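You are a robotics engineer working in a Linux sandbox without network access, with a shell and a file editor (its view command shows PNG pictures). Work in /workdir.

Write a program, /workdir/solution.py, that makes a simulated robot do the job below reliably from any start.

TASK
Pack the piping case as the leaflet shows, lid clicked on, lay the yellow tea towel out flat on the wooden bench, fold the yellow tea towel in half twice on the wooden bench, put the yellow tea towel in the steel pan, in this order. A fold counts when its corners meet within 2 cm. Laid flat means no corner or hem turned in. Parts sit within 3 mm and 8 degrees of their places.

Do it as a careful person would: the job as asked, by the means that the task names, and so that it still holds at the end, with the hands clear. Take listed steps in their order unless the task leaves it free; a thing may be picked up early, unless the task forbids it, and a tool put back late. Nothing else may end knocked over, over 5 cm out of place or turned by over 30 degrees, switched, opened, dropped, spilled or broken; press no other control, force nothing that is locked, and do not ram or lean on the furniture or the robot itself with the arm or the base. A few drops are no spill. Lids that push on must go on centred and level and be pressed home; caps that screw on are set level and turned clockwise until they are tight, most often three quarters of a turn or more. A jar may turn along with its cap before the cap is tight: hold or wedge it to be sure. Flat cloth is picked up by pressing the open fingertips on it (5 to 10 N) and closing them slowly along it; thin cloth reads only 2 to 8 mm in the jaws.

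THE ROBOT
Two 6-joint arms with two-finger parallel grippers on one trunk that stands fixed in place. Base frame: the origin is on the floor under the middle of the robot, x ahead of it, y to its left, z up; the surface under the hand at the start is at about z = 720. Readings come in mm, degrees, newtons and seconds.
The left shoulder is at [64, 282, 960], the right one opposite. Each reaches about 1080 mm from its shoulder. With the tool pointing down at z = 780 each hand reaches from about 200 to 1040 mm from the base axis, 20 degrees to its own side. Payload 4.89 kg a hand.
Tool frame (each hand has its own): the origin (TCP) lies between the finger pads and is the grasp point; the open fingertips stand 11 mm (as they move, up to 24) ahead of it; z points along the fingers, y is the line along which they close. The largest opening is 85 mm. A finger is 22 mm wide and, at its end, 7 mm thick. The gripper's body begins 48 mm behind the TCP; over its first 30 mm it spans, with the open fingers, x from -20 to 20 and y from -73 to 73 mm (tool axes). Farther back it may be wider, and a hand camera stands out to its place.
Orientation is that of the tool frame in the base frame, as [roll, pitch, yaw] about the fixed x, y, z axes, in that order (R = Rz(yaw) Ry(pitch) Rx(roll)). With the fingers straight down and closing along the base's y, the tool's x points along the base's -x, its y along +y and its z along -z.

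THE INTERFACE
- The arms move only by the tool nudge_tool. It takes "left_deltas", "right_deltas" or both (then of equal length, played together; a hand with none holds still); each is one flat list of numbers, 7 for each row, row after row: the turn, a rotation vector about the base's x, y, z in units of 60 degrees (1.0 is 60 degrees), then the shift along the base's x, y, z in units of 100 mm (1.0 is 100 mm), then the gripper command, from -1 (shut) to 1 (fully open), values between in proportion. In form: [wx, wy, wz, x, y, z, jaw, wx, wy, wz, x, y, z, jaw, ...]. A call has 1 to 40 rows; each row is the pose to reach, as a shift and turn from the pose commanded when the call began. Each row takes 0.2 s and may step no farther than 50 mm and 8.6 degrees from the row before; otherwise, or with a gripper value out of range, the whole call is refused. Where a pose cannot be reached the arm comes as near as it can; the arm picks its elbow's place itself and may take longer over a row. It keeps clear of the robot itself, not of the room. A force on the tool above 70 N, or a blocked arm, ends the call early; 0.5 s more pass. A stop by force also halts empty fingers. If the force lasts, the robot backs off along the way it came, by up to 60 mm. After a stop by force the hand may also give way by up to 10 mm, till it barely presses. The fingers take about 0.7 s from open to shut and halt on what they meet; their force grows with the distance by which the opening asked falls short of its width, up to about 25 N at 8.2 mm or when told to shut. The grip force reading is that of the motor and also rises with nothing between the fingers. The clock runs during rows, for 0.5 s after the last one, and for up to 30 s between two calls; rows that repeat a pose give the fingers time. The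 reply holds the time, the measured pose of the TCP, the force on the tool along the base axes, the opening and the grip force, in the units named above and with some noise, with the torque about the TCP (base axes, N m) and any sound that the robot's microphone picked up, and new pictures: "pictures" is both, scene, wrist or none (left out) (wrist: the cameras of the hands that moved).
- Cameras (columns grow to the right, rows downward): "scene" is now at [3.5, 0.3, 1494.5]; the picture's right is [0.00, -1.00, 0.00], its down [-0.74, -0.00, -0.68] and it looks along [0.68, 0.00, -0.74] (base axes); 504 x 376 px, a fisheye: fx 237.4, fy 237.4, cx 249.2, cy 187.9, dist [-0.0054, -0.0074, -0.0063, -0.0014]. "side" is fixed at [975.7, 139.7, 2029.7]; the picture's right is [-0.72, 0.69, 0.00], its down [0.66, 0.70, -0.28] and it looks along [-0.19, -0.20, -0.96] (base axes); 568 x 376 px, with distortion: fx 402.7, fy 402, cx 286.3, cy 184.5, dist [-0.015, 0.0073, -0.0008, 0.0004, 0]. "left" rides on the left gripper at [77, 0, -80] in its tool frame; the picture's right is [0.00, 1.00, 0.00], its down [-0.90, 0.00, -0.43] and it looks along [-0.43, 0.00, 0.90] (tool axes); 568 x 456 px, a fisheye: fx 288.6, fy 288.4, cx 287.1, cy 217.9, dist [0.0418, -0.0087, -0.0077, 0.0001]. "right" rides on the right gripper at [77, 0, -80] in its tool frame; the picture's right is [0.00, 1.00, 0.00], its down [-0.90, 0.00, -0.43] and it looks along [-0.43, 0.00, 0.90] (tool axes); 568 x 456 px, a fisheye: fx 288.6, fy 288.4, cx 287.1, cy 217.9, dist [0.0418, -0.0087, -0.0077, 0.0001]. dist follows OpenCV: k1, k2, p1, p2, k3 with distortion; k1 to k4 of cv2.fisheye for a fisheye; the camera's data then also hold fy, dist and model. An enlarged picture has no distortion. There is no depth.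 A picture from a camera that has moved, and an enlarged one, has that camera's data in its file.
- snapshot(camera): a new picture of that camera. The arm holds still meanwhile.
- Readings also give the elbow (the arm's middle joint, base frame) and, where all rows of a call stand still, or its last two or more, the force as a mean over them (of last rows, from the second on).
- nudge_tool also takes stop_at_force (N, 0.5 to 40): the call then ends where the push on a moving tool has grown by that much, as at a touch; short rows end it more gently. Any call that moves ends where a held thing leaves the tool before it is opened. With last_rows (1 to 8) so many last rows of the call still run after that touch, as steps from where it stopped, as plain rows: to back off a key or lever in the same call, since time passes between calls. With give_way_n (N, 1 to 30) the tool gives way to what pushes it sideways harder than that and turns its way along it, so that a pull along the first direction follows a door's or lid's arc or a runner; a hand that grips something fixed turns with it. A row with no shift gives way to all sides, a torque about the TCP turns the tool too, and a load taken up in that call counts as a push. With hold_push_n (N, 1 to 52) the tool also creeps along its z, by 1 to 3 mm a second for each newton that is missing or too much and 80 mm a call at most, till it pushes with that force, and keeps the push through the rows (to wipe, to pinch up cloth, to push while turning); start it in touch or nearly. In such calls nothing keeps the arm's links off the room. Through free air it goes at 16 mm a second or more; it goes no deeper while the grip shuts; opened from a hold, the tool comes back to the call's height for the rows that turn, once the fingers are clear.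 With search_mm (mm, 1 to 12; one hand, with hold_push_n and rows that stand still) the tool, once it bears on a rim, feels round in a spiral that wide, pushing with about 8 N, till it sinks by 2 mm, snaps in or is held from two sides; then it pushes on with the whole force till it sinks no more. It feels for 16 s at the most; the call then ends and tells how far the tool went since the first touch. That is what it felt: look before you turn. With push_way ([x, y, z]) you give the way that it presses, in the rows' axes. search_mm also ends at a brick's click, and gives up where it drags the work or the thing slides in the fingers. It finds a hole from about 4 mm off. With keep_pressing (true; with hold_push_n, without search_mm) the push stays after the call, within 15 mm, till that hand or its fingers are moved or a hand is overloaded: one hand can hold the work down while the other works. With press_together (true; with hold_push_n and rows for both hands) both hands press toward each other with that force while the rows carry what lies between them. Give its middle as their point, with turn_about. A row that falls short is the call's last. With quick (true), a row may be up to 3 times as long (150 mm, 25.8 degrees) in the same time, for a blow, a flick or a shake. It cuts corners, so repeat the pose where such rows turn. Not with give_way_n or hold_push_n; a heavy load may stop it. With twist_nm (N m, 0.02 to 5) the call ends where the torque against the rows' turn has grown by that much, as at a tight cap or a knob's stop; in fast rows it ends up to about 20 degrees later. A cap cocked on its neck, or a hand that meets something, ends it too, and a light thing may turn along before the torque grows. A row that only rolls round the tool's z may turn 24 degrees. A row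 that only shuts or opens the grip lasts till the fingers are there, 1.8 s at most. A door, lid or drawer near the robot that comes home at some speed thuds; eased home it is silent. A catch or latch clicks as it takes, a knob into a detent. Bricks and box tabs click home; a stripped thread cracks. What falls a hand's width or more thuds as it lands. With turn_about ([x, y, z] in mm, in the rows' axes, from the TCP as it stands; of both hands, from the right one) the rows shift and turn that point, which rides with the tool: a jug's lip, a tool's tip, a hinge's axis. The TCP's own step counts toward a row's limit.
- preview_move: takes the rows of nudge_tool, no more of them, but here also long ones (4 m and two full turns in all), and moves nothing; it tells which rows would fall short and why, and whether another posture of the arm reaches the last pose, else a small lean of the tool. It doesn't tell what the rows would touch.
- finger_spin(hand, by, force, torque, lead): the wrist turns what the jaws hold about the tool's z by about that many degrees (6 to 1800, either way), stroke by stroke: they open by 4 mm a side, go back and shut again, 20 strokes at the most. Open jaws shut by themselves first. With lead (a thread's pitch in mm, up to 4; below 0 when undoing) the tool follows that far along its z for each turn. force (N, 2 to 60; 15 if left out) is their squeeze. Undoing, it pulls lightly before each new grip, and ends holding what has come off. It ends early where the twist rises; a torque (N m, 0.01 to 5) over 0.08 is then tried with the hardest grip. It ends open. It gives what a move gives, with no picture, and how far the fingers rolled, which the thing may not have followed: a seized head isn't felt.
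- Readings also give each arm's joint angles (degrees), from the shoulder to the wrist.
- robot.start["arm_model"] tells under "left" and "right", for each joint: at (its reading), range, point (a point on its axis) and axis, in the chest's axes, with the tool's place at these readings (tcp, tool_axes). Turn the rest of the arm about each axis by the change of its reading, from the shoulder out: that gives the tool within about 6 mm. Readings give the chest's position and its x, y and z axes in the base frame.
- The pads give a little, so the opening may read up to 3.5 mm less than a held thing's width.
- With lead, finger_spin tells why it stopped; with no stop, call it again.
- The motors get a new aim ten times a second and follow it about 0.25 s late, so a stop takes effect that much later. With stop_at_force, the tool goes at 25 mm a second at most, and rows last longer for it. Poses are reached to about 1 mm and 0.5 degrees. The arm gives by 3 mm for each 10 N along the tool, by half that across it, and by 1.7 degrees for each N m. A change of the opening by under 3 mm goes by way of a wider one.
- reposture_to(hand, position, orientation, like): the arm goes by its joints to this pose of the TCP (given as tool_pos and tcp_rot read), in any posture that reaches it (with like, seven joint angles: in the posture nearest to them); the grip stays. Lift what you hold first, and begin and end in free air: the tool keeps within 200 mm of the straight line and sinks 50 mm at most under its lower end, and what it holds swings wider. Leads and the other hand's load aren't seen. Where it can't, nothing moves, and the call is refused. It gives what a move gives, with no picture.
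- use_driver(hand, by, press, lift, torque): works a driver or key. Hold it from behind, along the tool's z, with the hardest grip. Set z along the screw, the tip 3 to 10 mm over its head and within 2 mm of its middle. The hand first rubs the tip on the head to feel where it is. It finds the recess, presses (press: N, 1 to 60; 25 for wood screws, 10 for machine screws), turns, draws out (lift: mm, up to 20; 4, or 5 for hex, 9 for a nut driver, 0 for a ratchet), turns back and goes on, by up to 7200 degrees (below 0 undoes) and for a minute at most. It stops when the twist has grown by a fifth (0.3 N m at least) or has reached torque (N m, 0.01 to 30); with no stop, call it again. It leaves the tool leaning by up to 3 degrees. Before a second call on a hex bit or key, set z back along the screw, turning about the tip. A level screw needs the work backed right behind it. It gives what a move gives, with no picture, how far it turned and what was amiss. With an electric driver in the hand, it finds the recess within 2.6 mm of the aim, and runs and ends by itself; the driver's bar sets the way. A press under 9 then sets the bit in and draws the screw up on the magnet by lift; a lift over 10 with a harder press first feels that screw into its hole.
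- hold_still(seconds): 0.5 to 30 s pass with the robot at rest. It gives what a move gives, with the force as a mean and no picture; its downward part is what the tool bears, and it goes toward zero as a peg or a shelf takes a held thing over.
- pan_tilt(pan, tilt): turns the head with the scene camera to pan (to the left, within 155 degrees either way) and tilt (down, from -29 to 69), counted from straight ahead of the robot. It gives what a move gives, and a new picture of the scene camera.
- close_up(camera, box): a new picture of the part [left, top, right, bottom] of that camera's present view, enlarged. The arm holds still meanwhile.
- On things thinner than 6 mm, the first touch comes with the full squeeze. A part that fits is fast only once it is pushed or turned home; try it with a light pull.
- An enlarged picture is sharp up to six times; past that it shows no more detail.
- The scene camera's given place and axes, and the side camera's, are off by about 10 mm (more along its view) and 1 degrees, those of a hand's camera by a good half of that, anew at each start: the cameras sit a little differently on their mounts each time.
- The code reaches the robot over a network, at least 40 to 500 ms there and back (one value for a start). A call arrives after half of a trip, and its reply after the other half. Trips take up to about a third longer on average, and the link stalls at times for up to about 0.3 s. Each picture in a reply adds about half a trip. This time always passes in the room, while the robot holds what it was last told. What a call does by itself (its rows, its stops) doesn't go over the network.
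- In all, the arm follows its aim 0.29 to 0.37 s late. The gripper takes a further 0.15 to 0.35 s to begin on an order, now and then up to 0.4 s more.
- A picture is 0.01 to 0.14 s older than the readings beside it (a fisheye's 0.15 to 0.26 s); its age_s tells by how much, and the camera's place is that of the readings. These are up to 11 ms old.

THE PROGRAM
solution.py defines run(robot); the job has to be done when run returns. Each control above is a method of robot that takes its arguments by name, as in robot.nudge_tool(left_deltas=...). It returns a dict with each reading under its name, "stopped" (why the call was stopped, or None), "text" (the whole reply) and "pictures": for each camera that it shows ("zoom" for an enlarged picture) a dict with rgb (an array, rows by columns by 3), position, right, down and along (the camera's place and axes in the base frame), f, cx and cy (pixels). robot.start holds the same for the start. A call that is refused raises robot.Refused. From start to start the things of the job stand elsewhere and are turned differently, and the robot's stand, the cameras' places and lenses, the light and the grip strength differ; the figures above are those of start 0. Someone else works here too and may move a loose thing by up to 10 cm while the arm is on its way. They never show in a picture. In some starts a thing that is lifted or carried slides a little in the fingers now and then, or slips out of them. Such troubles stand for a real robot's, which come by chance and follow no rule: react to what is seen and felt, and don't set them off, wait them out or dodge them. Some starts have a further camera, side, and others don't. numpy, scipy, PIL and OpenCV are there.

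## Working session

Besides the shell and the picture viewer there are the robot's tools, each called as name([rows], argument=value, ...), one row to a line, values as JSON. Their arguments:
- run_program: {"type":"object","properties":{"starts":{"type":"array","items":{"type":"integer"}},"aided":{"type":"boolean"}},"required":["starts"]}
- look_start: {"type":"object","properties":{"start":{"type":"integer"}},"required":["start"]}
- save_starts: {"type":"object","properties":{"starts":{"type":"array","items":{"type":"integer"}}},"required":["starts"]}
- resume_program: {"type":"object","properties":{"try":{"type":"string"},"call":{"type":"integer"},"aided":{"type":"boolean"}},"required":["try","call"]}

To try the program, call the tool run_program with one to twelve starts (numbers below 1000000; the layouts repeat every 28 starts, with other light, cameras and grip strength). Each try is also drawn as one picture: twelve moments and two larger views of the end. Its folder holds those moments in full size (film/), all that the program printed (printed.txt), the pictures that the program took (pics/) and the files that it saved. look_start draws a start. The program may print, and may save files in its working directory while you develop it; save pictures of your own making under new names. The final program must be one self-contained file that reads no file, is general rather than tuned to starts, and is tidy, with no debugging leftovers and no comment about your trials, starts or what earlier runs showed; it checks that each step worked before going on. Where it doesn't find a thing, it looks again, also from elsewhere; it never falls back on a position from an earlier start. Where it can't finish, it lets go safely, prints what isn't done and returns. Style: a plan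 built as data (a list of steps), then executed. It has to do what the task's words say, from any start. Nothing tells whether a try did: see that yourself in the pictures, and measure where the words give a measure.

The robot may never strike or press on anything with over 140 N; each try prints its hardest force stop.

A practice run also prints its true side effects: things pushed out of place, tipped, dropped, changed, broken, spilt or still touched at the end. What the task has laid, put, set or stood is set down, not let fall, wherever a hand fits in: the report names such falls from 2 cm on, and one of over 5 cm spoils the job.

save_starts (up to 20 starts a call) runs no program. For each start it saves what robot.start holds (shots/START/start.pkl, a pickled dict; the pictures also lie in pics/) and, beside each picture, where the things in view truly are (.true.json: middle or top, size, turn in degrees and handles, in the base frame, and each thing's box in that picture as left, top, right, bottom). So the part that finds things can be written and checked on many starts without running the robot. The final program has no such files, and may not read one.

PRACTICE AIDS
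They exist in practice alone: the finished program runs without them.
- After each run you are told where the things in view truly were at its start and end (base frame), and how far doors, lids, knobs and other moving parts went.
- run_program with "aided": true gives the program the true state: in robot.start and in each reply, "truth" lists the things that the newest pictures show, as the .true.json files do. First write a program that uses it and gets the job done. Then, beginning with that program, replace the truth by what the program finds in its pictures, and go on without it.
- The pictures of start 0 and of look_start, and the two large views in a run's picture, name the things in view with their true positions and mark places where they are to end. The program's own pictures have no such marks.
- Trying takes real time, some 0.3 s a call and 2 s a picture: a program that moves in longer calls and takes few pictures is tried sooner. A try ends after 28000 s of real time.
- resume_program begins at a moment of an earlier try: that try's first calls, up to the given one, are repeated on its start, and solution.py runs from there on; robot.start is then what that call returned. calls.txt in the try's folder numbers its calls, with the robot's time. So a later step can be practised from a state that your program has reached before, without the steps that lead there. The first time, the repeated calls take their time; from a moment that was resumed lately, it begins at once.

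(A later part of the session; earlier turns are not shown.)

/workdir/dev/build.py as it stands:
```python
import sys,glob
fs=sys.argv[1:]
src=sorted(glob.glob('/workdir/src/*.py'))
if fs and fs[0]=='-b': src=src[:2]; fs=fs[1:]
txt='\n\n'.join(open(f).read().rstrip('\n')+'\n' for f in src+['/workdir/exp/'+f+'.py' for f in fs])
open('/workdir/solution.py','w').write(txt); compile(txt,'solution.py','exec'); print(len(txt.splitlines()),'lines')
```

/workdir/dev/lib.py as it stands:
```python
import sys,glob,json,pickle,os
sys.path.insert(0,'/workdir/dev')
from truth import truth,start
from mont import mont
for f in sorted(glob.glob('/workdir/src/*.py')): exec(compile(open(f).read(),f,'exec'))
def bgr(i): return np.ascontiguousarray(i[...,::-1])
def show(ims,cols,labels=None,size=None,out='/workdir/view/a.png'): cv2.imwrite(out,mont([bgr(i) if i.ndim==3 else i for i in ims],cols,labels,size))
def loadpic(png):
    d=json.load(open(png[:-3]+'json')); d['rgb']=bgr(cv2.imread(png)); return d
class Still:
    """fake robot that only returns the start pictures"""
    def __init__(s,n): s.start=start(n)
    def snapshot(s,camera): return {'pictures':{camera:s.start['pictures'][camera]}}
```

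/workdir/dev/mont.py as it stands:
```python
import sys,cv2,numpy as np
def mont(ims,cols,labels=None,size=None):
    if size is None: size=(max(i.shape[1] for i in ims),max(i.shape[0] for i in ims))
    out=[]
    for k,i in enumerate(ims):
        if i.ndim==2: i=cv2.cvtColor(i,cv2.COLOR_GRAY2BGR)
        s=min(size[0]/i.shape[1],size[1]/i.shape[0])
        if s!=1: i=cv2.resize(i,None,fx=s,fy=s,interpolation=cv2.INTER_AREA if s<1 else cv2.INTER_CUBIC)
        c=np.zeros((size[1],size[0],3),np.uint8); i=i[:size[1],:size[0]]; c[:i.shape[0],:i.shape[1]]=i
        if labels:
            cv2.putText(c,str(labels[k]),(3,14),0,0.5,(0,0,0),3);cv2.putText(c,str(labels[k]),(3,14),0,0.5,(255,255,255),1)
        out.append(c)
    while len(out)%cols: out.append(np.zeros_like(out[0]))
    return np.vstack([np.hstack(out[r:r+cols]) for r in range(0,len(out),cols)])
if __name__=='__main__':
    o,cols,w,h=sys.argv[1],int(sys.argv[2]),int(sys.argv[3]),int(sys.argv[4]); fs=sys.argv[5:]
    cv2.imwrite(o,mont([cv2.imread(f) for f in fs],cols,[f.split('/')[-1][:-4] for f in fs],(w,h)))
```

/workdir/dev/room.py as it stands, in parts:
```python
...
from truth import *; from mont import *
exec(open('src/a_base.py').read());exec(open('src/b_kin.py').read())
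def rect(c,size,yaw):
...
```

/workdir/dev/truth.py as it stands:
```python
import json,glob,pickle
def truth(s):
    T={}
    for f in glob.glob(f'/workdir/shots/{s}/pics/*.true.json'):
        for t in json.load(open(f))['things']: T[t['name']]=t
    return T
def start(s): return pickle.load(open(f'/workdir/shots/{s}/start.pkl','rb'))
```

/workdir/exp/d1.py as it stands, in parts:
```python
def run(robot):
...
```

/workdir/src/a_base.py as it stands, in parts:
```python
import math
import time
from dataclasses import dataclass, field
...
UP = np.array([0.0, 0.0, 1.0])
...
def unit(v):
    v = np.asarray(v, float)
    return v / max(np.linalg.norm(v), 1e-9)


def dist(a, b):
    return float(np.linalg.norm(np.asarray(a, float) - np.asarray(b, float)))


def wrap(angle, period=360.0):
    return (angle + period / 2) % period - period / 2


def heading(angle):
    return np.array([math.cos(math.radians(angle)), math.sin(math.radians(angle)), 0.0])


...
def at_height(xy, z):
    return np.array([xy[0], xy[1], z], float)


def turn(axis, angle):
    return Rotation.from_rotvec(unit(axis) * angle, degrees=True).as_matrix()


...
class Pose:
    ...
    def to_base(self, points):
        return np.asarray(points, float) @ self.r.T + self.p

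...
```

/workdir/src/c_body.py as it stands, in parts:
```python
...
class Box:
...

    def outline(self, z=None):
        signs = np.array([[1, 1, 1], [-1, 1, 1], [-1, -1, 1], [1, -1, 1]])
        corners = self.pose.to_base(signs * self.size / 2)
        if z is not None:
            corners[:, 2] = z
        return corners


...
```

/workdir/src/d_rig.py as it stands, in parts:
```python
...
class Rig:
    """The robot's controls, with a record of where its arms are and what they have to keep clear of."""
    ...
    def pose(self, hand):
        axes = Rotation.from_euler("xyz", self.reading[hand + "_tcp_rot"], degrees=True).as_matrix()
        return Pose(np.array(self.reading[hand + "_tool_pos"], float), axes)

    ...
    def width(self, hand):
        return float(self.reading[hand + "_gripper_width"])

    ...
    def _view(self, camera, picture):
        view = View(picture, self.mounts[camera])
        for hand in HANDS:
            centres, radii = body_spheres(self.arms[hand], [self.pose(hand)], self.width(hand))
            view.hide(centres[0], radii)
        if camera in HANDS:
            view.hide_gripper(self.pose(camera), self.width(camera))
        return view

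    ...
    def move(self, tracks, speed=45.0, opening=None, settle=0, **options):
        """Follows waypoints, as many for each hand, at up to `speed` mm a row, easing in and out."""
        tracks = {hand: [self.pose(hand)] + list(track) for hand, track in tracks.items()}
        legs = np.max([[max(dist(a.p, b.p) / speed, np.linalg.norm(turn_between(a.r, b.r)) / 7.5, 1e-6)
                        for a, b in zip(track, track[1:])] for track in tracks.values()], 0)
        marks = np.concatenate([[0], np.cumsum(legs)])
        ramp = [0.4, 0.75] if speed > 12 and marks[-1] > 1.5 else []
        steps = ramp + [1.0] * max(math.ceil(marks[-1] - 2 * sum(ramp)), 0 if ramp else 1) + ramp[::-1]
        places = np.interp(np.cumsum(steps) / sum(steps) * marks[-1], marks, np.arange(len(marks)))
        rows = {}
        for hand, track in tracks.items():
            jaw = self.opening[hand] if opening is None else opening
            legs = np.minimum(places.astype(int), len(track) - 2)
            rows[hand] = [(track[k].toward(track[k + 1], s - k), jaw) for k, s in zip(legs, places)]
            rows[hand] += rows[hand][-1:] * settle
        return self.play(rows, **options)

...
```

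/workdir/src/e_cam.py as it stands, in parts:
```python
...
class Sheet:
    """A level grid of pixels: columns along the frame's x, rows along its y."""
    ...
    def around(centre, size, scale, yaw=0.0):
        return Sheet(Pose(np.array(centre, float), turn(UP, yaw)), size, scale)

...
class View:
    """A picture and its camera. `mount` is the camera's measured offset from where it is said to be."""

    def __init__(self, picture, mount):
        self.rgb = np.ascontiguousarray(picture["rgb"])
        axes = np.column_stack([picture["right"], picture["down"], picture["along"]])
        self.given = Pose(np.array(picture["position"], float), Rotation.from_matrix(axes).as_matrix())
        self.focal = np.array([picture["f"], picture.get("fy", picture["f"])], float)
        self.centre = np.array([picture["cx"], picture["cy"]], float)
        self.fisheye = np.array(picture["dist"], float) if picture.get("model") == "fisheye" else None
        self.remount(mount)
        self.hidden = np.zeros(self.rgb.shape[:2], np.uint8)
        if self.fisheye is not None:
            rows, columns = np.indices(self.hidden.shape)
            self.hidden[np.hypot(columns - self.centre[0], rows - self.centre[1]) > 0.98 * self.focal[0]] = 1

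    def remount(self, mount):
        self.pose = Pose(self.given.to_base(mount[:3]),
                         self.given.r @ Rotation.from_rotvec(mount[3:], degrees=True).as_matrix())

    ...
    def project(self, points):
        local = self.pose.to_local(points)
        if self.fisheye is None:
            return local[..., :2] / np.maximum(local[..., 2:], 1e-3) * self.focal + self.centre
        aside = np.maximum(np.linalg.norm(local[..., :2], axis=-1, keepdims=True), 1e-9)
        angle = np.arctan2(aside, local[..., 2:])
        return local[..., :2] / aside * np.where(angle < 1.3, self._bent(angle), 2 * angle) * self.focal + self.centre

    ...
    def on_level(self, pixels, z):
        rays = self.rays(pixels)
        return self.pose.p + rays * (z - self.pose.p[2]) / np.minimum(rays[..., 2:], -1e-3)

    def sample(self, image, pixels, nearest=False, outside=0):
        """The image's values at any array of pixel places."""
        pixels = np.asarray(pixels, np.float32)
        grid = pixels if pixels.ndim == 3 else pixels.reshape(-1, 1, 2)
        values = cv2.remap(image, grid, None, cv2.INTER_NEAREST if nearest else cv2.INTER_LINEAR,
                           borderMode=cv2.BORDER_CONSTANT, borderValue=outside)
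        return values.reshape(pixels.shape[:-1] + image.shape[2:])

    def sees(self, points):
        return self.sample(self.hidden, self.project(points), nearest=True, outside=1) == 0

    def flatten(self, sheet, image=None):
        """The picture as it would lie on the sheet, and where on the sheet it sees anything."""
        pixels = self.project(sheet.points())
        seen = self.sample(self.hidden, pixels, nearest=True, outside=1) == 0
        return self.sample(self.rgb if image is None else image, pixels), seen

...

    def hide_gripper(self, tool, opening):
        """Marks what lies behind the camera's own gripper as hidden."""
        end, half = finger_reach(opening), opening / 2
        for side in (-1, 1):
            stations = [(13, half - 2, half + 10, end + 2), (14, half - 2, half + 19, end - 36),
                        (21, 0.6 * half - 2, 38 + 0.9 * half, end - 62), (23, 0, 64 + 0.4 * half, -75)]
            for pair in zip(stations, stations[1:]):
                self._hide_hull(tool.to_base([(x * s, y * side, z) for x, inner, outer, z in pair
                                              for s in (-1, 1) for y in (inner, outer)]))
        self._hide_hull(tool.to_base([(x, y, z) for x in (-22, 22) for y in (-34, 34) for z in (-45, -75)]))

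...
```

```bash
cd /workdir; grep -c . runs/010_start*/log.txt | tr '\n' ' '; grep -h -e NOVIEW -e blocked runs/010_start*/log.txt | sort | uniq -c; head -22 runs/010_start0/log.txt | cut -c1-200; ls runs/010_start0/pics | grep png | tr '\n' ' '
cat >> dev/lib.py <<'E'
def shots(run):
    """records of a dev run: list of dicts with 'view' built lazily"""
    out=[]; pngs=sorted(glob.glob(f'/workdir/runs/{run}/pics/*.png'))
    for l in open(f'/workdir/runs/{run}/shots.jsonl'):
        d=json.loads(l)
        m=[p for p in pngs if os.path.basename(p)==f"{d['n']:03d}_{d['cam']}.png"]
        if m: d['png']=m[0]; out.append(d)
    return out
class Fake:
    def __init__(s,n): s.start=start(n%28)
def mkrig(run): return Rig(Fake(int(run.split('start')[1])))
def mkview(rig,d):
    rig.reading=d['reading']; p=dict(d['pic']); p['rgb']=bgr(cv2.imread(d['png'])); return rig._view(d['camera'],p)
E
python - <<'E'
exec(open('/workdir/dev/lib.py').read())
ims=[];lab=[]
for s in (0,8,21):
    r=f'010_start{s}'; S=shots(r); rig=mkrig(r)
    for d in S:
        if d['tag'].startswith(('survey','scene1')):
            v=mkview(rig,d); im=v.rgb.copy(); im[v.hidden>0]=im[v.hidden>0]//2+np.array([0,60,0],np.uint8); ims.append(im); lab.append(f"{s} {d['camera']} {d['tag']}")
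show(ims,5,lab,(400,321))
E
```

```text
runs/010_start0/log.txt:89 runs/010_start1/log.txt:89 runs/010_start11/log.txt:85 runs/010_start18/log.txt:89 runs/010_start2/log.txt:95 runs/010_start21/log.txt:86 runs/010_start22/log.txt:98 runs/010_start26/log.txt:96 runs/010_start4/log.txt:89 runs/010_start7/log.txt:89 runs/010_start8/log.txt:89 runs/010_start9/log.txt:86       2 NOVIEW case0
      2 blocked the left hand has no clear way
#1 t2 r1 nudge  l4 [594.2, 301.4, 1129.8] F[0.5, 1.1, 0.5] w85.0 g0.0 
#2 t4 r2 nudge  r5 [526.6, -191.9, 1130.5] F[-0.3, -0.7, -0.8] w84.8 g0.0 
#3 t6 r4 nudge  l10 [390.2, 590.3, 1130.2] F[0.3, -1.3, 0.3] w85.0 g0.0 
#4 t10 r7 nudge  r12 [390.2, -590.9, 1129.9] F[-0.1, -0.3, -0.2] w84.8 g0.0 
#5 t0 r8 snaps scene  taken:
#6 t12 r10 pan_t  
#7 t15 r13 nudge  r14 [785.6, -419.7, 1098.5] F[-0.4, 0.1, -0.6] w84.8 g0.0 
view survey-330 (12.0, 12, 0, 1)
#8 t0 r15 snaps right  taken:
#9 t20 r17 nudge  r15 [820.9, -133.5, 1099.1] F[0.2, 0.4, 1.2] w84.8 g0.1 
view survey0 (18.0, 0, -90, 1)
#10 t0 r19 snaps right  taken:
#11 t25 r22 nudge  r22 [610.4, 273.9, 848.0] F[-0.6, -0.2, 0.8] w84.8 g0.1 
view case0 (12.0, 12, 0, 1)
#12 t0 r24 snaps right  taken:
#13 t0 r25 close right  1.19 times; it has an f, cx and cy of its own:
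#14 t32 r29 nudge  r27 [389.3, -591.0, 1130.9] F[-0.4, -1.2, 0.6] w84.8 g0.1 
#15 t36 r32 nudge  l16 [785.8, 240.1, 1098.4] F[-0.7, 0.2, 0.0] w85.0 g0.0 
view survey330 (12.0, 12, 0, 1)
#16 t0 r34 snaps left  taken:
#17 t40 r36 nudge  l11 [708.0, -90.7, 1084.0] F[-0.2, -0.9, 0.7] w85.0 g0.0 
view survey0 (24.0, 24, 0, 1)
000_left.png 000_right.png 000_scene.png 000_side.png 006_scene.png 007_scene.png 009_right.png 012_right.png 015_right.png 016_zoom.png 020_left.png 023_left.png 025_left.png 026_zoom.png 029_left.png 032_left.png 034_left.png 035_zoom.png 038_left.png 040_left.png 041_zoom.png 044_left.png 046_left.png 049_left.png 050_zoom.png 052_left.png 053_zoom.png 055_left.png 056_zoom.png 059_left.png 061_left.png 
```

View /workdir/view/a.png

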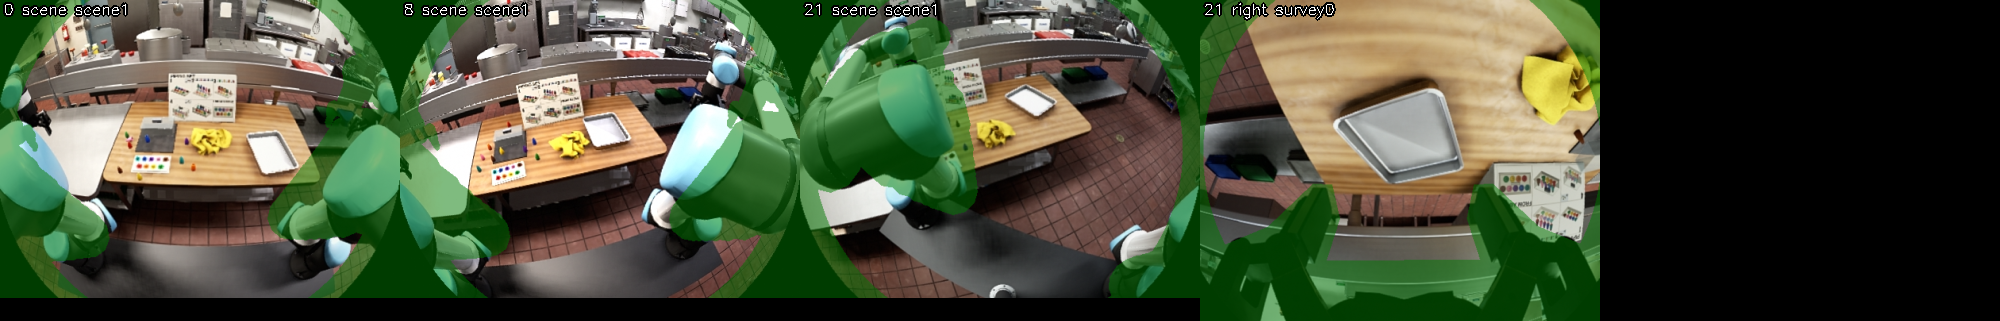

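```bash
cd /workdir && python - <<'E'
s=open('dev/lib.py').read()
a=s.index('def shots(run)'); b=s.index('class Fake')
s=s[:a]+'''def shots(run):
    out=[json.loads(l) for l in open(f'/workdir/runs/{run}/shots.jsonl')]
    pngs=[p for p in sorted(glob.glob(f'/workdir/runs/{run}/pics/*.png'),key=lambda p:int(os.path.basename(p).split('_')[0])) if not os.path.basename(p).startswith('000')]
    pngs=pngs[len(pngs)-len(out):] if len(pngs)>len(out) else pngs
    for d,p in zip(out,pngs):
        assert p.endswith(d['cam']+'.png'),(p,d['cam']); d['png']=p
    return [d for d in out if 'png' in d]
'''+s[b:]
open('dev/lib.py','w').write(s)
E
python - <<'E'
exec(open('/workdir/dev/lib.py').read())
ims=[];lab=[]
for s in (0,8,21,22):
    r=f'010_start{s}'; S=shots(r); rig=mkrig(r)
    for d in S:
        if d['tag'].startswith(('survey')):
            v=mkview(rig,d); im=v.rgb.copy(); im[v.hidden>0]=im[v.hidden>0]//2+np.array([0,40,0],np.uint8); ims.append(im); lab.append(f"{s} {d['camera']} {d['tag']}")
show(ims,4,lab,(480,385))
E
```

```text
(no output)
```

View /workdir/view/a.png

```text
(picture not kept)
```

```bash
cd /workdir && python - <<'E'
exec(open('/workdir/dev/lib.py').read())
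ims=[];lab=[]
for s in (0,4,8,21,22,26):
    r=f'010_start{s}'; S=shots(r); rig=mkrig(r)
    for d in S:
        if d['tag']=='lid':
            v=mkview(rig,d); ims.append(v.rgb); lab.append(f"{s} {d['camera']} {d['tag']}")
show(ims,4,lab,(480,385))
E
```

```text
(no output)
```

View /workdir/view/a.png

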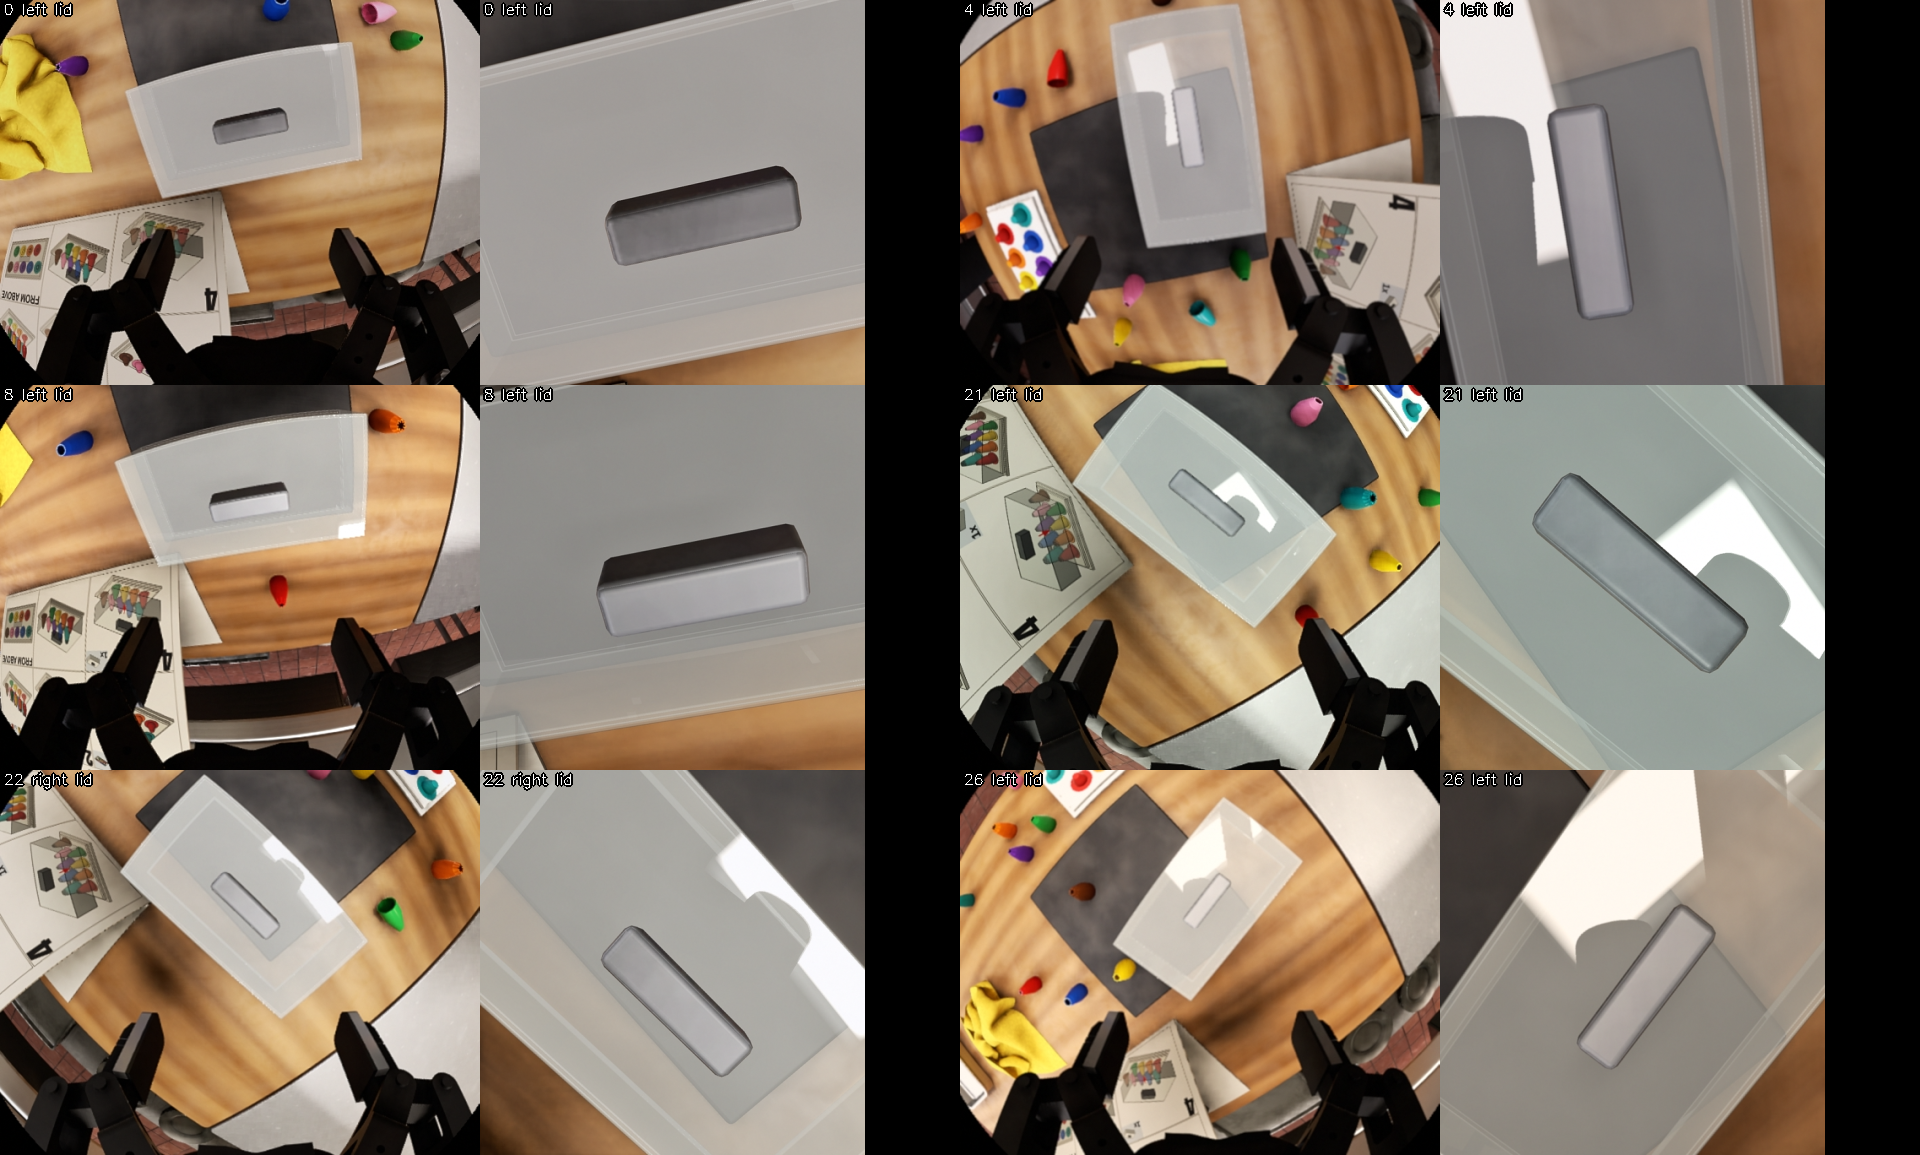

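```bash
cd /workdir
cat > dev/colstat.py <<'E'
exec(open('/workdir/dev/lib.py').read())
RUNS=[f'010_start{s}' for s in (0,1,2,4,7,8,9,11,18,21,22,26)]
from collections import defaultdict
D=defaultdict(list)
def hsv(px):
    return cv2.cvtColor(np.asarray(px,np.float32).reshape(-1,1,3)/255,cv2.COLOR_RGB2HSV).reshape(-1,3)
rng=np.random.default_rng(0)
for r in RUNS:
    S=shots(r); rig=mkrig(r); T=truth(int(r.split('start')[1])); T.update(S[-1]['truth'])
    for d in S:
        if d['cam']=='zoom': continue
        v=mkview(rig,d); B=T['wooden bench']
        cam='scene' if d['camera']=='scene' else 'hand'
        def add(k,p,q=(50,)):
            p=np.atleast_2d(p); ok=v.sees(p)
            if ok.sum()>=max(1,len(p)//5):
                c=v.sample(v.rgb,v.project(p[ok])); D[k,cam].append(hsv(np.median(c,0))[0])
        if d['tag'].startswith(('survey','scene1')):
            u=rng.uniform(-1,1,(400,2))*[560,300]; P=np.array(B['top'])+u@turn(UP,B['yaw'])[:,:2].T
            ok=v.sees(P); h=hsv(v.sample(v.rgb,v.project(P[ok]))); w=(h[:,0]>15)&(h[:,0]<42)&(h[:,1]>.25)
            if w.sum()>20:
                for q in (3,50,97): D[f'wood{q}',cam].append(np.percentile(h[w],q,0))
            u=rng.uniform(-1,1,(100,2))*[500,40]+[0,420]; P=np.array(B['top'])+u@turn(UP,B['yaw'])[:,:2].T; add('floor',P)
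            add('board',np.array(T['black pastry board']['centre'])+rng.uniform(-1,1,(40,3))*[60,80,0]-[40,0,-4])
            add('lid',at_height(T['case lid']['centre'],793)+rng.uniform(-1,1,(40,3))*[40,70,0])
            add('towel',np.array(T['yellow tea towel']['centre'])+rng.uniform(-1,1,(40,3))*[50,50,0])
        n=d['tag']+' piping tip'
        if n in T: add('tip '+d['tag'],np.array(T[n]['centre'])+rng.uniform(-1,1,(60,3))*[7,7,4]-[0,0,4])
        if d['tag'].startswith('case'):
            C=T['piping case']; R=turn(UP,C['yaw']); c=at_height(C['centre'],733)
            add('white',c+(rng.uniform(-1,1,(40,3))*[80,3,0])@R.T)
            for k,nm in enumerate('teal blue purple pink brown'.split()): add('disc '+nm,c+(np.array([[13*math.cos(a),13*math.sin(a),0] for a in range(20)])+[-72+36*k,24,0])@R.T)
            for k,nm in enumerate('red orange yellow green'.split()): add('disc '+nm,c+(np.array([[13*math.cos(a),13*math.sin(a),0] for a in range(20)])+[-54+36*k,-24,0])@R.T)
for k in sorted(D):
    a=np.array(D[k]); 
    if 'red' in k[0] or 'floor' in k[0]: a[:,0]=wrap(a[:,0])
    print(f'{k[0]:12s}{k[1]:6s}{len(a):3d}',' | '.join(' '.join(f'{x:.{0 if j==0 else 2}f}' for x in np.percentile(a[:,j],(0,10,50,90,100))) for j in range(3)))
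E
python dev/colstat.py; python - <<'E'
import sys; sys.path.insert(0,'/workdir/dev')
from truth import truth
print([(s,truth(s)['case lid']['tilt'],truth(s)['case lid']['foot_top_z']) for s in range(28) if truth(s)['case lid']['tilt']])
print([(s,n[:4],t['tilt'],t['centre'][2]) for s in range(28) for n,t in truth(s).items() if 'tip' in n and t['tilt'] and (t['tilt']!=105 or t['centre'][2]!=730)])
E
```

```text
board       hand   41 3 12 23 355 356 | 0.02 0.04 0.10 0.17 0.27 | 0.24 0.27 0.36 0.41 0.51
board       scene  11 0 14 23 347 358 | 0.05 0.06 0.11 0.19 0.19 | 0.26 0.28 0.31 0.38 0.40
disc blue   hand   52 212 219 224 228 236 | 0.18 0.33 0.55 0.67 0.85 | 0.46 0.67 0.82 0.97 1.00
disc brown  hand   52 13 16 19 25 353 | 0.22 0.33 0.50 0.58 0.64 | 0.28 0.45 0.62 0.79 0.88
disc green  hand   52 64 118 127 131 135 | 0.26 0.34 0.54 0.63 0.70 | 0.40 0.55 0.70 0.85 0.92
disc orange hand   52 18 23 29 39 46 | 0.24 0.43 0.67 0.77 0.87 | 0.80 0.84 0.95 1.00 1.00
disc pink   hand   52 307 318 333 342 349 | 0.06 0.11 0.26 0.39 0.55 | 0.69 0.81 0.96 1.00 1.00
disc purple hand   52 263 268 274 285 292 | 0.20 0.30 0.48 0.62 0.72 | 0.36 0.53 0.73 0.89 0.94
disc red    hand   52 -1 2 4 12 26 | 0.09 0.40 0.60 0.78 0.84 | 0.62 0.71 0.89 0.99 1.00
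disc teal   hand   52 172 175 179 196 207 | 0.10 0.30 0.49 0.62 0.72 | 0.42 0.64 0.80 0.92 0.94
disc yellow hand   52 47 48 52 60 62 | 0.32 0.47 0.69 0.80 0.85 | 0.75 0.85 0.96 1.00 1.00
floor       hand   23 6 7 11 13 14 | 0.39 0.41 0.46 0.54 0.58 | 0.24 0.29 0.40 0.56 0.58
floor       scene  12 -3 8 15 23 25 | 0.16 0.23 0.34 0.61 0.80 | 0.09 0.11 0.16 0.19 0.33
lid         hand   33 10 23 35 172 231 | 0.02 0.03 0.06 0.12 0.14 | 0.63 0.72 0.78 0.85 1.00
lid         scene  11 19 26 38 113 219 | 0.03 0.03 0.07 0.12 0.16 | 0.67 0.67 0.75 0.80 0.82
tip blue    hand   12 219 225 229 236 320 | 0.24 0.59 0.73 0.93 0.96 | 0.16 0.17 0.37 0.47 0.63
tip brown   hand   12 14 15 20 22 24 | 0.73 0.77 0.91 0.95 0.95 | 0.15 0.16 0.27 0.37 0.46
tip green   hand   12 55 99 112 126 131 | 0.52 0.62 0.78 0.83 0.84 | 0.17 0.19 0.33 0.48 0.57
tip orange  hand   12 16 17 22 26 27 | 0.81 0.86 0.96 0.98 0.99 | 0.40 0.48 0.71 0.86 0.87
tip pink    hand   12 337 340 345 352 358 | 0.41 0.48 0.56 0.63 0.63 | 0.47 0.57 0.68 0.80 0.87
tip purple  hand   12 276 279 294 324 353 | 0.46 0.54 0.72 0.79 0.83 | 0.17 0.18 0.30 0.46 0.49
tip red     hand   12 1 1 3 7 10 | 0.84 0.92 0.97 0.98 0.98 | 0.35 0.40 0.51 0.74 0.90
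tip teal    hand   11 136 143 172 180 181 | 0.45 0.51 0.68 0.90 0.94 | 0.13 0.19 0.26 0.50 0.77
tip yellow  hand   12 36 39 43 50 51 | 0.85 0.86 0.96 0.98 0.98 | 0.41 0.49 0.71 0.93 0.99
towel       hand   47 45 47 50 55 60 | 0.61 0.65 0.72 0.77 0.79 | 0.77 0.84 0.92 1.00 1.00
towel       scene  11 42 46 49 51 52 | 0.70 0.70 0.72 0.76 0.84 | 0.70 0.81 0.87 0.96 0.99
white       hand   52 0 0 32 180 253 | 0.00 0.00 0.02 0.07 0.21 | 0.85 0.91 1.00 1.00 1.00
wood3       hand   48 21 23 25 29 30 | 0.26 0.27 0.31 0.38 0.41 | 0.22 0.29 0.45 0.59 0.69
wood3       scene  12 19 22 26 28 28 | 0.26 0.30 0.30 0.34 0.37 | 0.29 0.37 0.40 0.47 0.52
wood50      hand   48 28 29 31 35 38 | 0.35 0.41 0.46 0.52 0.56 | 0.67 0.74 0.78 0.90 0.96
wood50      scene  12 25 28 31 34 34 | 0.45 0.47 0.51 0.53 0.56 | 0.70 0.70 0.76 0.84 0.87
wood97      hand   48 33 34 36 40 41 | 0.48 0.59 0.65 0.81 0.93 | 0.76 0.85 0.90 0.99 1.00
wood97      scene  12 34 34 37 38 39 | 0.63 0.64 0.68 0.82 0.84 | 0.79 0.81 0.89 0.93 1.00
[(18, 4, [720.0, 816.0]), (22, 4, [720.0, 816.0])]
[(1, 'teal', 102, 730.0), (4, 'teal', 102, 730.0), (6, 'oran', 102, 730.0), (10, 'teal', 102, 730.0), (13, 'blue', 102, 730.0), (17, 'gree', 5, 743.0), (17, 'blue', 102, 730.0), (18, 'oran', 102, 730.0), (21, 'oran', 89, 732.0)]
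```

```bash
cd /workdir && python - <<'E'
s=open('src/e_cam.py').read()
s=s.replace('''            self.hidden[np.hypot(columns - self.centre[0], rows - self.centre[1]) > 0.98 * self.focal[0]] = 1
''','''            self.hidden[np.hypot(columns - self.centre[0], rows - self.centre[1]) > 1.04 * self.focal[0]] = 1
        self.hue, self.saturation, value = cv2.split(cv2.cvtColor(self.rgb.astype(np.float32) / 255, cv2.COLOR_RGB2HSV))
        timber = (abs(self.hue - 31) < 9) & (abs(self.saturation - 0.48) < 0.2) & (value > 0.4)
        self.brightness = value / (np.median(value[timber]) if timber.mean() > 0.03 else 0.78)
''')
s=s.replace('''    """A picture and its camera. `mount` is the camera's measured offset from where it is said to be."""

    def __init__(self, picture, mount):
''','''    """A picture and its camera. `mount` is the camera's measured offset from where it is said to be."""

    def __init__(self, camera, picture, mount):
        self.camera = camera
''')
s=s.replace('''    def sample(self, image''','''    def cast(self, points, z):
        """Where the camera sees these points against the level z."""
        away = np.asarray(points, float) - self.pose.p
        return self.pose.p + away * (z - self.pose.p[2]) / np.minimum(away[..., 2:], -1e-3)

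    def sample(self, image''')
s=s.replace('''    def hide_gripper(self''','''    def without(self, solids):
        """The same view with these convex solids, given by their corners, marked as hidden too."""
        view = copy.copy(self)
        view.hidden = self.hidden.copy()
        for corners in solids:
            corners = corners[corners[:, 2] < self.pose.p[2] - 10]
            if len(corners) > 2:
                rim = Rim(self, corners, 8.0)
                cv2.fillPoly(view.hidden, [np.clip(self.project(rim.points), -3000, 3000).astype(np.int32)], 1)
        return view

    def hide_gripper(self''')
s=s.replace('''[(13, half - 2, half + 10, end + 2), (14, half - 2, half + 19, end - 36),
                        (21, 0.6 * half - 2, 38 + 0.9 * half, end - 62), (23, 0, 64 + 0.4 * half, -75)]''','''[(12 + slack, half - slack, half + 8 + slack, end + slack),
                        (12 + slack, half - slack, half + 17 + slack, end - 36),
                        (20 + slack, 0.6 * half - slack, 38 + 0.9 * half, end - 62), (23, 0, 64 + 0.4 * half, -75)]''')
s=s.replace("def hide_gripper(self, tool, opening):","def hide_gripper(self, tool, opening, slack):")
s=s.replace("for z in (-45, -75)]))","for z in (-48, -75)]))")
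open('src/e_cam.py','w').write(s)
s=open('src/d_rig.py').read()
s=s.replace("View(picture, self.mounts[camera])","View(camera, picture, self.mounts[camera])")
s=s.replace("view.hide_gripper(self.pose(camera), self.width(camera))","view.hide_gripper(self.pose(camera), self.width(camera), 1.5 if self.mounts[camera].any() else 8.0)")
open('src/d_rig.py','w').write(s)
s=open('src/a_base.py').read()
s=s.replace("import math\n","import copy\nimport math\n")
s=s.replace('''def heading(angle):''','''def ramp(x, zero, one):
    return np.clip((x - zero) / (one - zero), 0, 1)


def heading(angle):''')
s+='''

def circle(radius, z=0.0, count=24):
    return np.array([at_height(heading(360 * k / count) * radius, z) for k in range(count)])
'''
open('src/a_base.py','w').write(s)
s=open('src/d_rig.py').read()
s=s.replace("ramp = [0.4","easing = [0.4").replace("steps = ramp + [1.0] * max(math.ceil(marks[-1] - 2 * sum(ramp)), 0 if ramp else 1) + ramp[::-1]","steps = easing + [1.0] * max(math.ceil(marks[-1] - 2 * sum(easing)), 0 if easing else 1) + easing[::-1]")
open('src/d_rig.py','w').write(s)
s=open('src/c_body.py').read()
s=s.replace('''    def outline(self, z=None):''','''    def corners(self, margin=0.0):
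        signs = np.array([[x, y, z] for x in (-1, 1) for y in (-1, 1) for z in (-1, 1)])
        return self.pose.to_base(signs * (self.size / 2 + margin))

    def outline(self, z=None):''')
open('src/c_body.py','w').write(s)
E
cat > src/f_fit.py <<'E'
# ---------------------------------------------------------------- finding shapes in pictures

def wood(view):
    return ramp(abs(view.hue - 31), 14, 10) * ramp(abs(view.saturation - 0.52), 0.34, 0.26) * ramp(view.brightness, 0.3, 0.45)


def pale(view):
    return ramp(view.saturation, 0.26, 0.18) * ramp(view.brightness, 0.5, 0.65)


def dark_grey(view):
    return ramp(view.saturation, 0.36, 0.26) * ramp(view.brightness, 0.75, 0.6)


def colourless(view):
    return ramp(view.saturation, 0.28, 0.18)


def merged(views, sheet, measure):
    """A measure of the pictures on the sheet, as their mean by how steeply each looks; and where any of them sees."""
    points, total, weights = sheet.points(), 0.0, 1e-9
    for view in views:
        values, seen = view.flatten(sheet, measure(view).astype(np.float32))
        away = view.pose.p - points
        weight = seen * away[..., 2] ** 2 / np.sum(away ** 2, -1) ** 2 * 1e5
        total, weights = total + values * weight, weights + weight
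    return (total / weights).astype(np.float32), weights > 1e-6


def patch(length, width, at=(0.0, 0.0)):
    return lambda x, y: (abs(x - at[0]) <= length / 2) & (abs(y - at[1]) <= width / 2)


def border(length, width, thickness):
    return lambda x, y: patch(length + 2 * thickness, width + 2 * thickness)(x, y) & ~patch(length, width)(x, y)


def match_stencil(views, area, measure, layers, radius, yaws, allowed=None):
    """Where on the area a shape fits best, as (x, y, yaw) and a score that is 1 for a perfect fit.

    Each layer holds a height, the part of the shape in which the measure is high, and the part in which it is low.
    """
    maps = []
    for z, _, _ in layers:
        values, seen = merged(views, Sheet(Pose(at_height(area.frame.p, z), area.frame.r), area.size, area.scale), measure)
        maps.append(((values - 0.5) * seen).astype(np.float32))
    steps = np.arange(-int(radius / area.scale), int(radius / area.scale) + 1) * area.scale
    offsets = np.dstack(np.meshgrid(steps, steps)) @ area.frame.r[:2, :2].T
    possible = True if allowed is None else allowed(area.points())
    best = (-np.inf, None)
    for yaw in yaws:
        x, y = np.moveaxis(offsets @ turn(UP, yaw)[:2, :2], -1, 0)
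        score = 0.0
        for image, (_, high, low) in zip(maps, layers):
            high, low = high(x, y), low(x, y)
            kernel = (high / high.sum() - low / low.sum()).astype(np.float32)
            score = score + cv2.filter2D(image, -1, kernel, borderType=cv2.BORDER_CONSTANT) / len(layers)
        row, column = np.unravel_index(np.argmax(np.where(possible, score, -1)), area.shape)
        if score[row, column] > best[0]:
            best = (float(score[row, column]), np.array([*area.to_base([column, row])[:2], yaw]))
    return best[1], best[0]


class Rim:
    """Evenly spaced points on the outline that a convex solid has in a view, cast on the solid's middle level."""

    def __init__(self, view, corners, spacing):
        self.view, self.z = view, float(corners[:, 2].mean())
        cast = view.cast(corners, self.z)
        hull = cv2.convexHull(cast[:, :2].astype(np.float32), returnPoints=False)[:, 0]
        sides = cast[np.roll(hull, -1)] - cast[hull]
        lengths = np.maximum(np.linalg.norm(sides, axis=1), 1e-9)
        marks = np.concatenate([[0], np.cumsum(lengths)])
        count = int(np.clip(marks[-1] / spacing, 8, 600))
        side, self.share = np.divmod(np.interp((np.arange(count) + 0.5) / count * marks[-1], marks, range(len(marks))), 1)
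        side = side.astype(int)
        self.first, self.second = hull[side], np.roll(hull, -1)[side]
        self.normals = np.cross(sides[side] / lengths[side, None], UP)
        self.points = self.placed(corners)

    def placed(self, corners):
        cast = self.view.cast(corners, self.z)
        return cast[self.first] + (cast[self.second] - cast[self.first]) * self.share[:, None]

    def find_edges(self, reach, image):
        """Looks across the outline for the sharpest step in the image, and notes its pixel and how sure it is."""
        view = self.view
        grain = dist(view.pose.p, self.points.mean(0)) / view.focal[0]
        reach, step = max(reach, 2 * grain), max(grain / 2, reach / 25)
        offsets = np.arange(-int(reach / step) - 3, int(reach / step) + 4) * step
        pixels = view.project(self.points[:, None] + self.normals[:, None] * offsets[:, None])
        values = view.sample(image, pixels).reshape(len(pixels), len(offsets), -1)
        change = np.linalg.norm(ndimage.gaussian_filter1d(values, 1.5, axis=1, order=1, mode="nearest"), axis=2)
        change = change * 1.5 * math.sqrt(2 * math.pi)
        peak = np.argmax((change * (1 - 0.4 * (offsets / reach) ** 2))[:, 2:-2], 1) + 2
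        before, at, after = (change[np.arange(len(peak)), peak + k] for k in (-1, 0, 1))
        shift = np.clip(0.5 * (after - before) / np.maximum(2 * at - before - after, 1e-6), -1, 1)
        self.pixels = view.project(self.points + self.normals * (offsets[peak] + shift * step)[:, None])
        self.seen = ~view.sample(view.hidden, pixels, nearest=True, outside=1).any(1)
        self.weights = self.seen * ramp(at, 0.03, 0.12)
        self.noise = 0.3 * grain + 0.05

    def misses(self, corners):
        return np.sum((self.view.on_level(self.pixels, self.z) - self.placed(corners)) * self.normals, 1)


@dataclass
class Fit:
    values: np.ndarray
    agreement: float
    coverage: float


def plain_colours(view):
    return view.rgb.astype(np.float32) / 255


def fit_outline(views, solids, guess, spread, reaches, spacing, image=plain_colours, tolerance=1.0):
    """Moves a model till its outline lies on the pictures' edges.

    `solids` makes the model's convex parts from its values, which start at `guess` and are known to about `spread`.
    The result tells the share of the visible outline that has an edge within `tolerance`, and the share in view.
    """
    values, images = np.array(guess, float), [image(view) for view in views]
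    for reach in reaches:
        rims = [(k, Rim(view, corners, spacing), picture)
                for k, corners in enumerate(solids(values)) for view, picture in zip(views, images)]
        for _, rim, picture in rims:
            rim.find_edges(reach, picture)

        def residuals(trial):
            parts, found = solids(trial), []
            for k, rim, _ in rims:
                miss, soft = rim.misses(parts[k]), max(reach / 4, 2 * rim.noise)
                found.append(np.sign(miss) * np.sqrt(rim.weights * np.log1p((miss / soft) ** 2)) * soft / rim.noise)
            return np.concatenate(found + [3 * (trial - guess) / spread])

        values = least_squares(residuals, values, x_scale=spread, max_nfev=8, xtol=1e-4, diff_step=None).x
    parts = solids(values)
    close = np.concatenate([(abs(rim.misses(parts[k])) < tolerance + rim.noise) * rim.weights for k, rim, _ in rims])
    seen = np.concatenate([rim.seen for _, rim, _ in rims])
    return Fit(values, float(close.sum() / max(seen.sum(), 1)), float(seen.mean()))
E
cat > dev/t_geo.py <<'E'
exec(open('/workdir/dev/lib.py').read())
for s in (0,1,2,4,7,8,11,18,22,26):
    r=f'010_start{s}'; S=shots(r); rig=mkrig(r); T=truth(s); C=T['piping case']
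    cam='left' if s not in(22,) else 'right'
    V=[mkview(rig,d) for d in S if d['tag'].startswith('case') and d['camera']==cam and d['cam']!='zoom']
    def pegs(pitch,ya,yb): return np.array([[(k-2)*pitch,ya,0] for k in range(5)]+[[(k-1.5)*pitch,-yb,0] for k in range(4)])
    def solids(q):
        for v in V: v.remount(q[3:9])
        P=Pose(at_height(q[:2],q[9]),turn(UP,q[2])); return [P.to_base(c+circle(q[12])) for c in pegs(q[10],q[11],q[11])]
    t=time.time()
    f=fit_outline(V,solids,[*C['centre'][:2],C['yaw'],0,0,0,0,0,0,730,36,22,16],np.array([10,10,3,6,6,6,.6,.6,.6,10,3,4,2.]),(9,6,4,2.5,1.5,1.2),3.,tolerance=.3)
    print(s,len(V),np.round(f.values[:3]-[*C['centre'][:2],C['yaw']],2),np.round(f.values[3:9],2),np.round(f.values[9:],2),round(f.agreement,2),round(f.coverage,2),round(time.time()-t,1))
E
python dev/t_geo.py
```

```text
0 3 [ 0.57 -0.01 -0.2 ] [-5.66 -2.91  2.86  0.29  0.26  0.09] [726.9   36.6   23.13  16.3 ] 0.99 1.0 1.4
1 3 [-0.06 -0.56 -0.18] [-0.58 -0.18  1.49 -0.08  0.24 -0.13] [725.4   40.04  25.29  17.85] 1.0 1.0 1.0
2 3 [0.16 0.09 0.21] [-1.71 -6.44  4.49  0.1  -0.32 -0.22] [737.59  36.04  22.76  16.01] 1.0 1.0 1.1
4 3 [-0.43  0.79 -0.51] [ 7.95 -2.02  7.94  0.57  0.15  0.55] [742.4   35.19  22.23  15.53] 1.0 0.99 1.3
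7 3 [-0.86 -0.2   0.31] [-4.56  2.9   8.19 -0.13 -0.58 -0.01] [735.73  36.41  22.99  16.2 ] 1.0 1.0 1.5
8 3 [-0.8  -0.29  0.23] [-2.57 -0.94  4.05  0.    0.08 -0.49] [739.04  36.33  22.95  16.17] 1.0 1.0 1.1
11 3 [-0.06  0.89  0.51] [ 4.33 -4.65 -2.99  0.47  0.11 -0.06] [729.04  38.4   24.25  16.92] 0.99 0.99 1.3
18 3 [-0.12  0.09 -0.54] [ 1.03 -3.33  6.89 -0.44 -0.41 -0.57] [715.82  38.31  24.21  17.02] 0.98 1.0 1.0
22 3 [ 1.14  0.23 -0.78] [-2.7500e+00 -3.3270e+01  1.2115e+02  8.0000e-02 -9.0000e-02 -5.0000e-02] [689.66  24.26  16.2   10.18] 0.91 1.0 1.5
26 3 [-1.08  0.1  -0.29] [-3.98 -6.52  4.7   0.07 -0.02  0.13] [731.99  36.77  23.21  16.28] 0.99 1.0 1.3
```

```bash
cd /workdir && cat > dev/t_geo.py <<'E'
exec(open('/workdir/dev/lib.py').read())
np.set_printoptions(suppress=True,linewidth=200)
ims=[]
for s in (0,1,2,4,7,8,11,18,22,26):
    r=f'010_start{s}'; S=shots(r); rig=mkrig(r); T=truth(s); C=T['piping case']
    cam='left' if s not in(22,) else 'right'
    V=[mkview(rig,d) for d in S if d['tag'].startswith('case') and d['camera']==cam and d['cam']!='zoom']
    def pegs(pitch,ya,yb): return np.array([[(k-2)*pitch,ya,0] for k in range(5)]+[[(k-1.5)*pitch,-yb,0] for k in range(4)])
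    def solids(q):
        for v in V: v.remount(q[3:9])
        P=Pose(at_height(q[:2],q[9]),turn(UP,q[2])); return [P.to_base(c+circle(q[12])) for c in pegs(q[10],q[11],q[11])]
    f=fit_outline(V,solids,[*C['centre'][:2],C['yaw'],0,0,0,0,0,0,730,36,22.75,16],np.array([10,10,3,6,6,6,.6,.6,.6,3,.01,.01,.01]),(9,6,4,2.5,1.5),3.,tolerance=.3)
    W=[mkview(rig,d) for d in S if not d['tag'].startswith('case') and d['camera']==cam and d['cam']!='zoom']
    for v in W: v.remount(f.values[3:9])
    c=at_height(C['centre'],730); V+=[v for v in W if v.sees(c[None])[0] and unit(v.pose.p-c)[2]>.75]
    f=fit_outline(V,solids,f.values,np.array([10,10,3,60,60,60,6,6,6,30,3,4,2.]),(3,2,1.5),3.,tolerance=.3)
    print(s,len(V),np.round(f.values[:3]-[*C['centre'][:2],C['yaw']],2),np.round(f.values[3:9],2),np.round(f.values[9:],2),round(f.agreement,2),round(f.coverage,2))
    if s in(0,22):
        z=[mkview(rig,d) for d in S if d['tag']=='case0' and d['camera']==cam and d['cam']=='zoom'][0]; z.remount(f.values[3:9])
        ims.append(z.flatten(Sheet.around(at_height(f.values,f.values[9]),(220,140),.22,f.values[2]))[0])
show(ims,2)
E
python dev/t_geo.py
```

```text
0 8 [0.71 0.07 0.35] [-6.43 -7.31 33.69  1.15  0.63 -0.37] [697.13  36.4   23.    16.17] 0.57 0.87
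1 5 [-0.05 -0.51 -0.2 ] [-1.42 -1.01  4.27 -0.11  0.47 -0.04] [732.39  38.11  24.07  16.98] 1.0 0.95
2 5 [ 0.1   0.09 -0.37] [-1.7  -6.1  -1.14 -0.1  -0.47  0.34] [733.49  37.9   23.93  16.82] 0.99 0.94
4 5 [-0.4   0.88  0.06] [ 8.09 -0.97  3.98  0.62  0.42  0.02] [734.3   37.58  23.74  16.54] 0.88 1.0
7 7 [-1.58 -0.87 -0.52] [  -3.06 -152.89  484.14  -11.84   -0.99    0.88] [256.82  33.76  20.    14.35] 0.79 0.92
8 6 [-0.82 -0.29  0.17] [-3.47  1.11 -3.53  0.05  0.33 -0.37] [747.67  36.2   22.87  16.1 ] 0.68 0.93
11 6 [-0.18  0.91 -0.08] [  1.29 -14.87  30.1   -0.15   0.77   0.7 ] [706.25  36.24  22.87  15.93] 0.67 0.88
18 4 [-0.4   0.63 -5.04] [ -1.76 -33.83 125.42  -0.64  -0.68   4.02] [591.95  38.59  24.38  17.12] 0.81 0.98
22 5 [ 0.66 -0.91 -1.05] [  -5.06 -115.16  440.12   -0.7     0.54    1.14] [320.2   30.96  19.57  13.72] 0.79 0.84
26 4 [ 4.59 -5.95 -4.86] [   2.58 -118.1   488.11   -5.15    3.73    8.01] [330.86  32.94  20.61  12.05] 0.49 0.97
```

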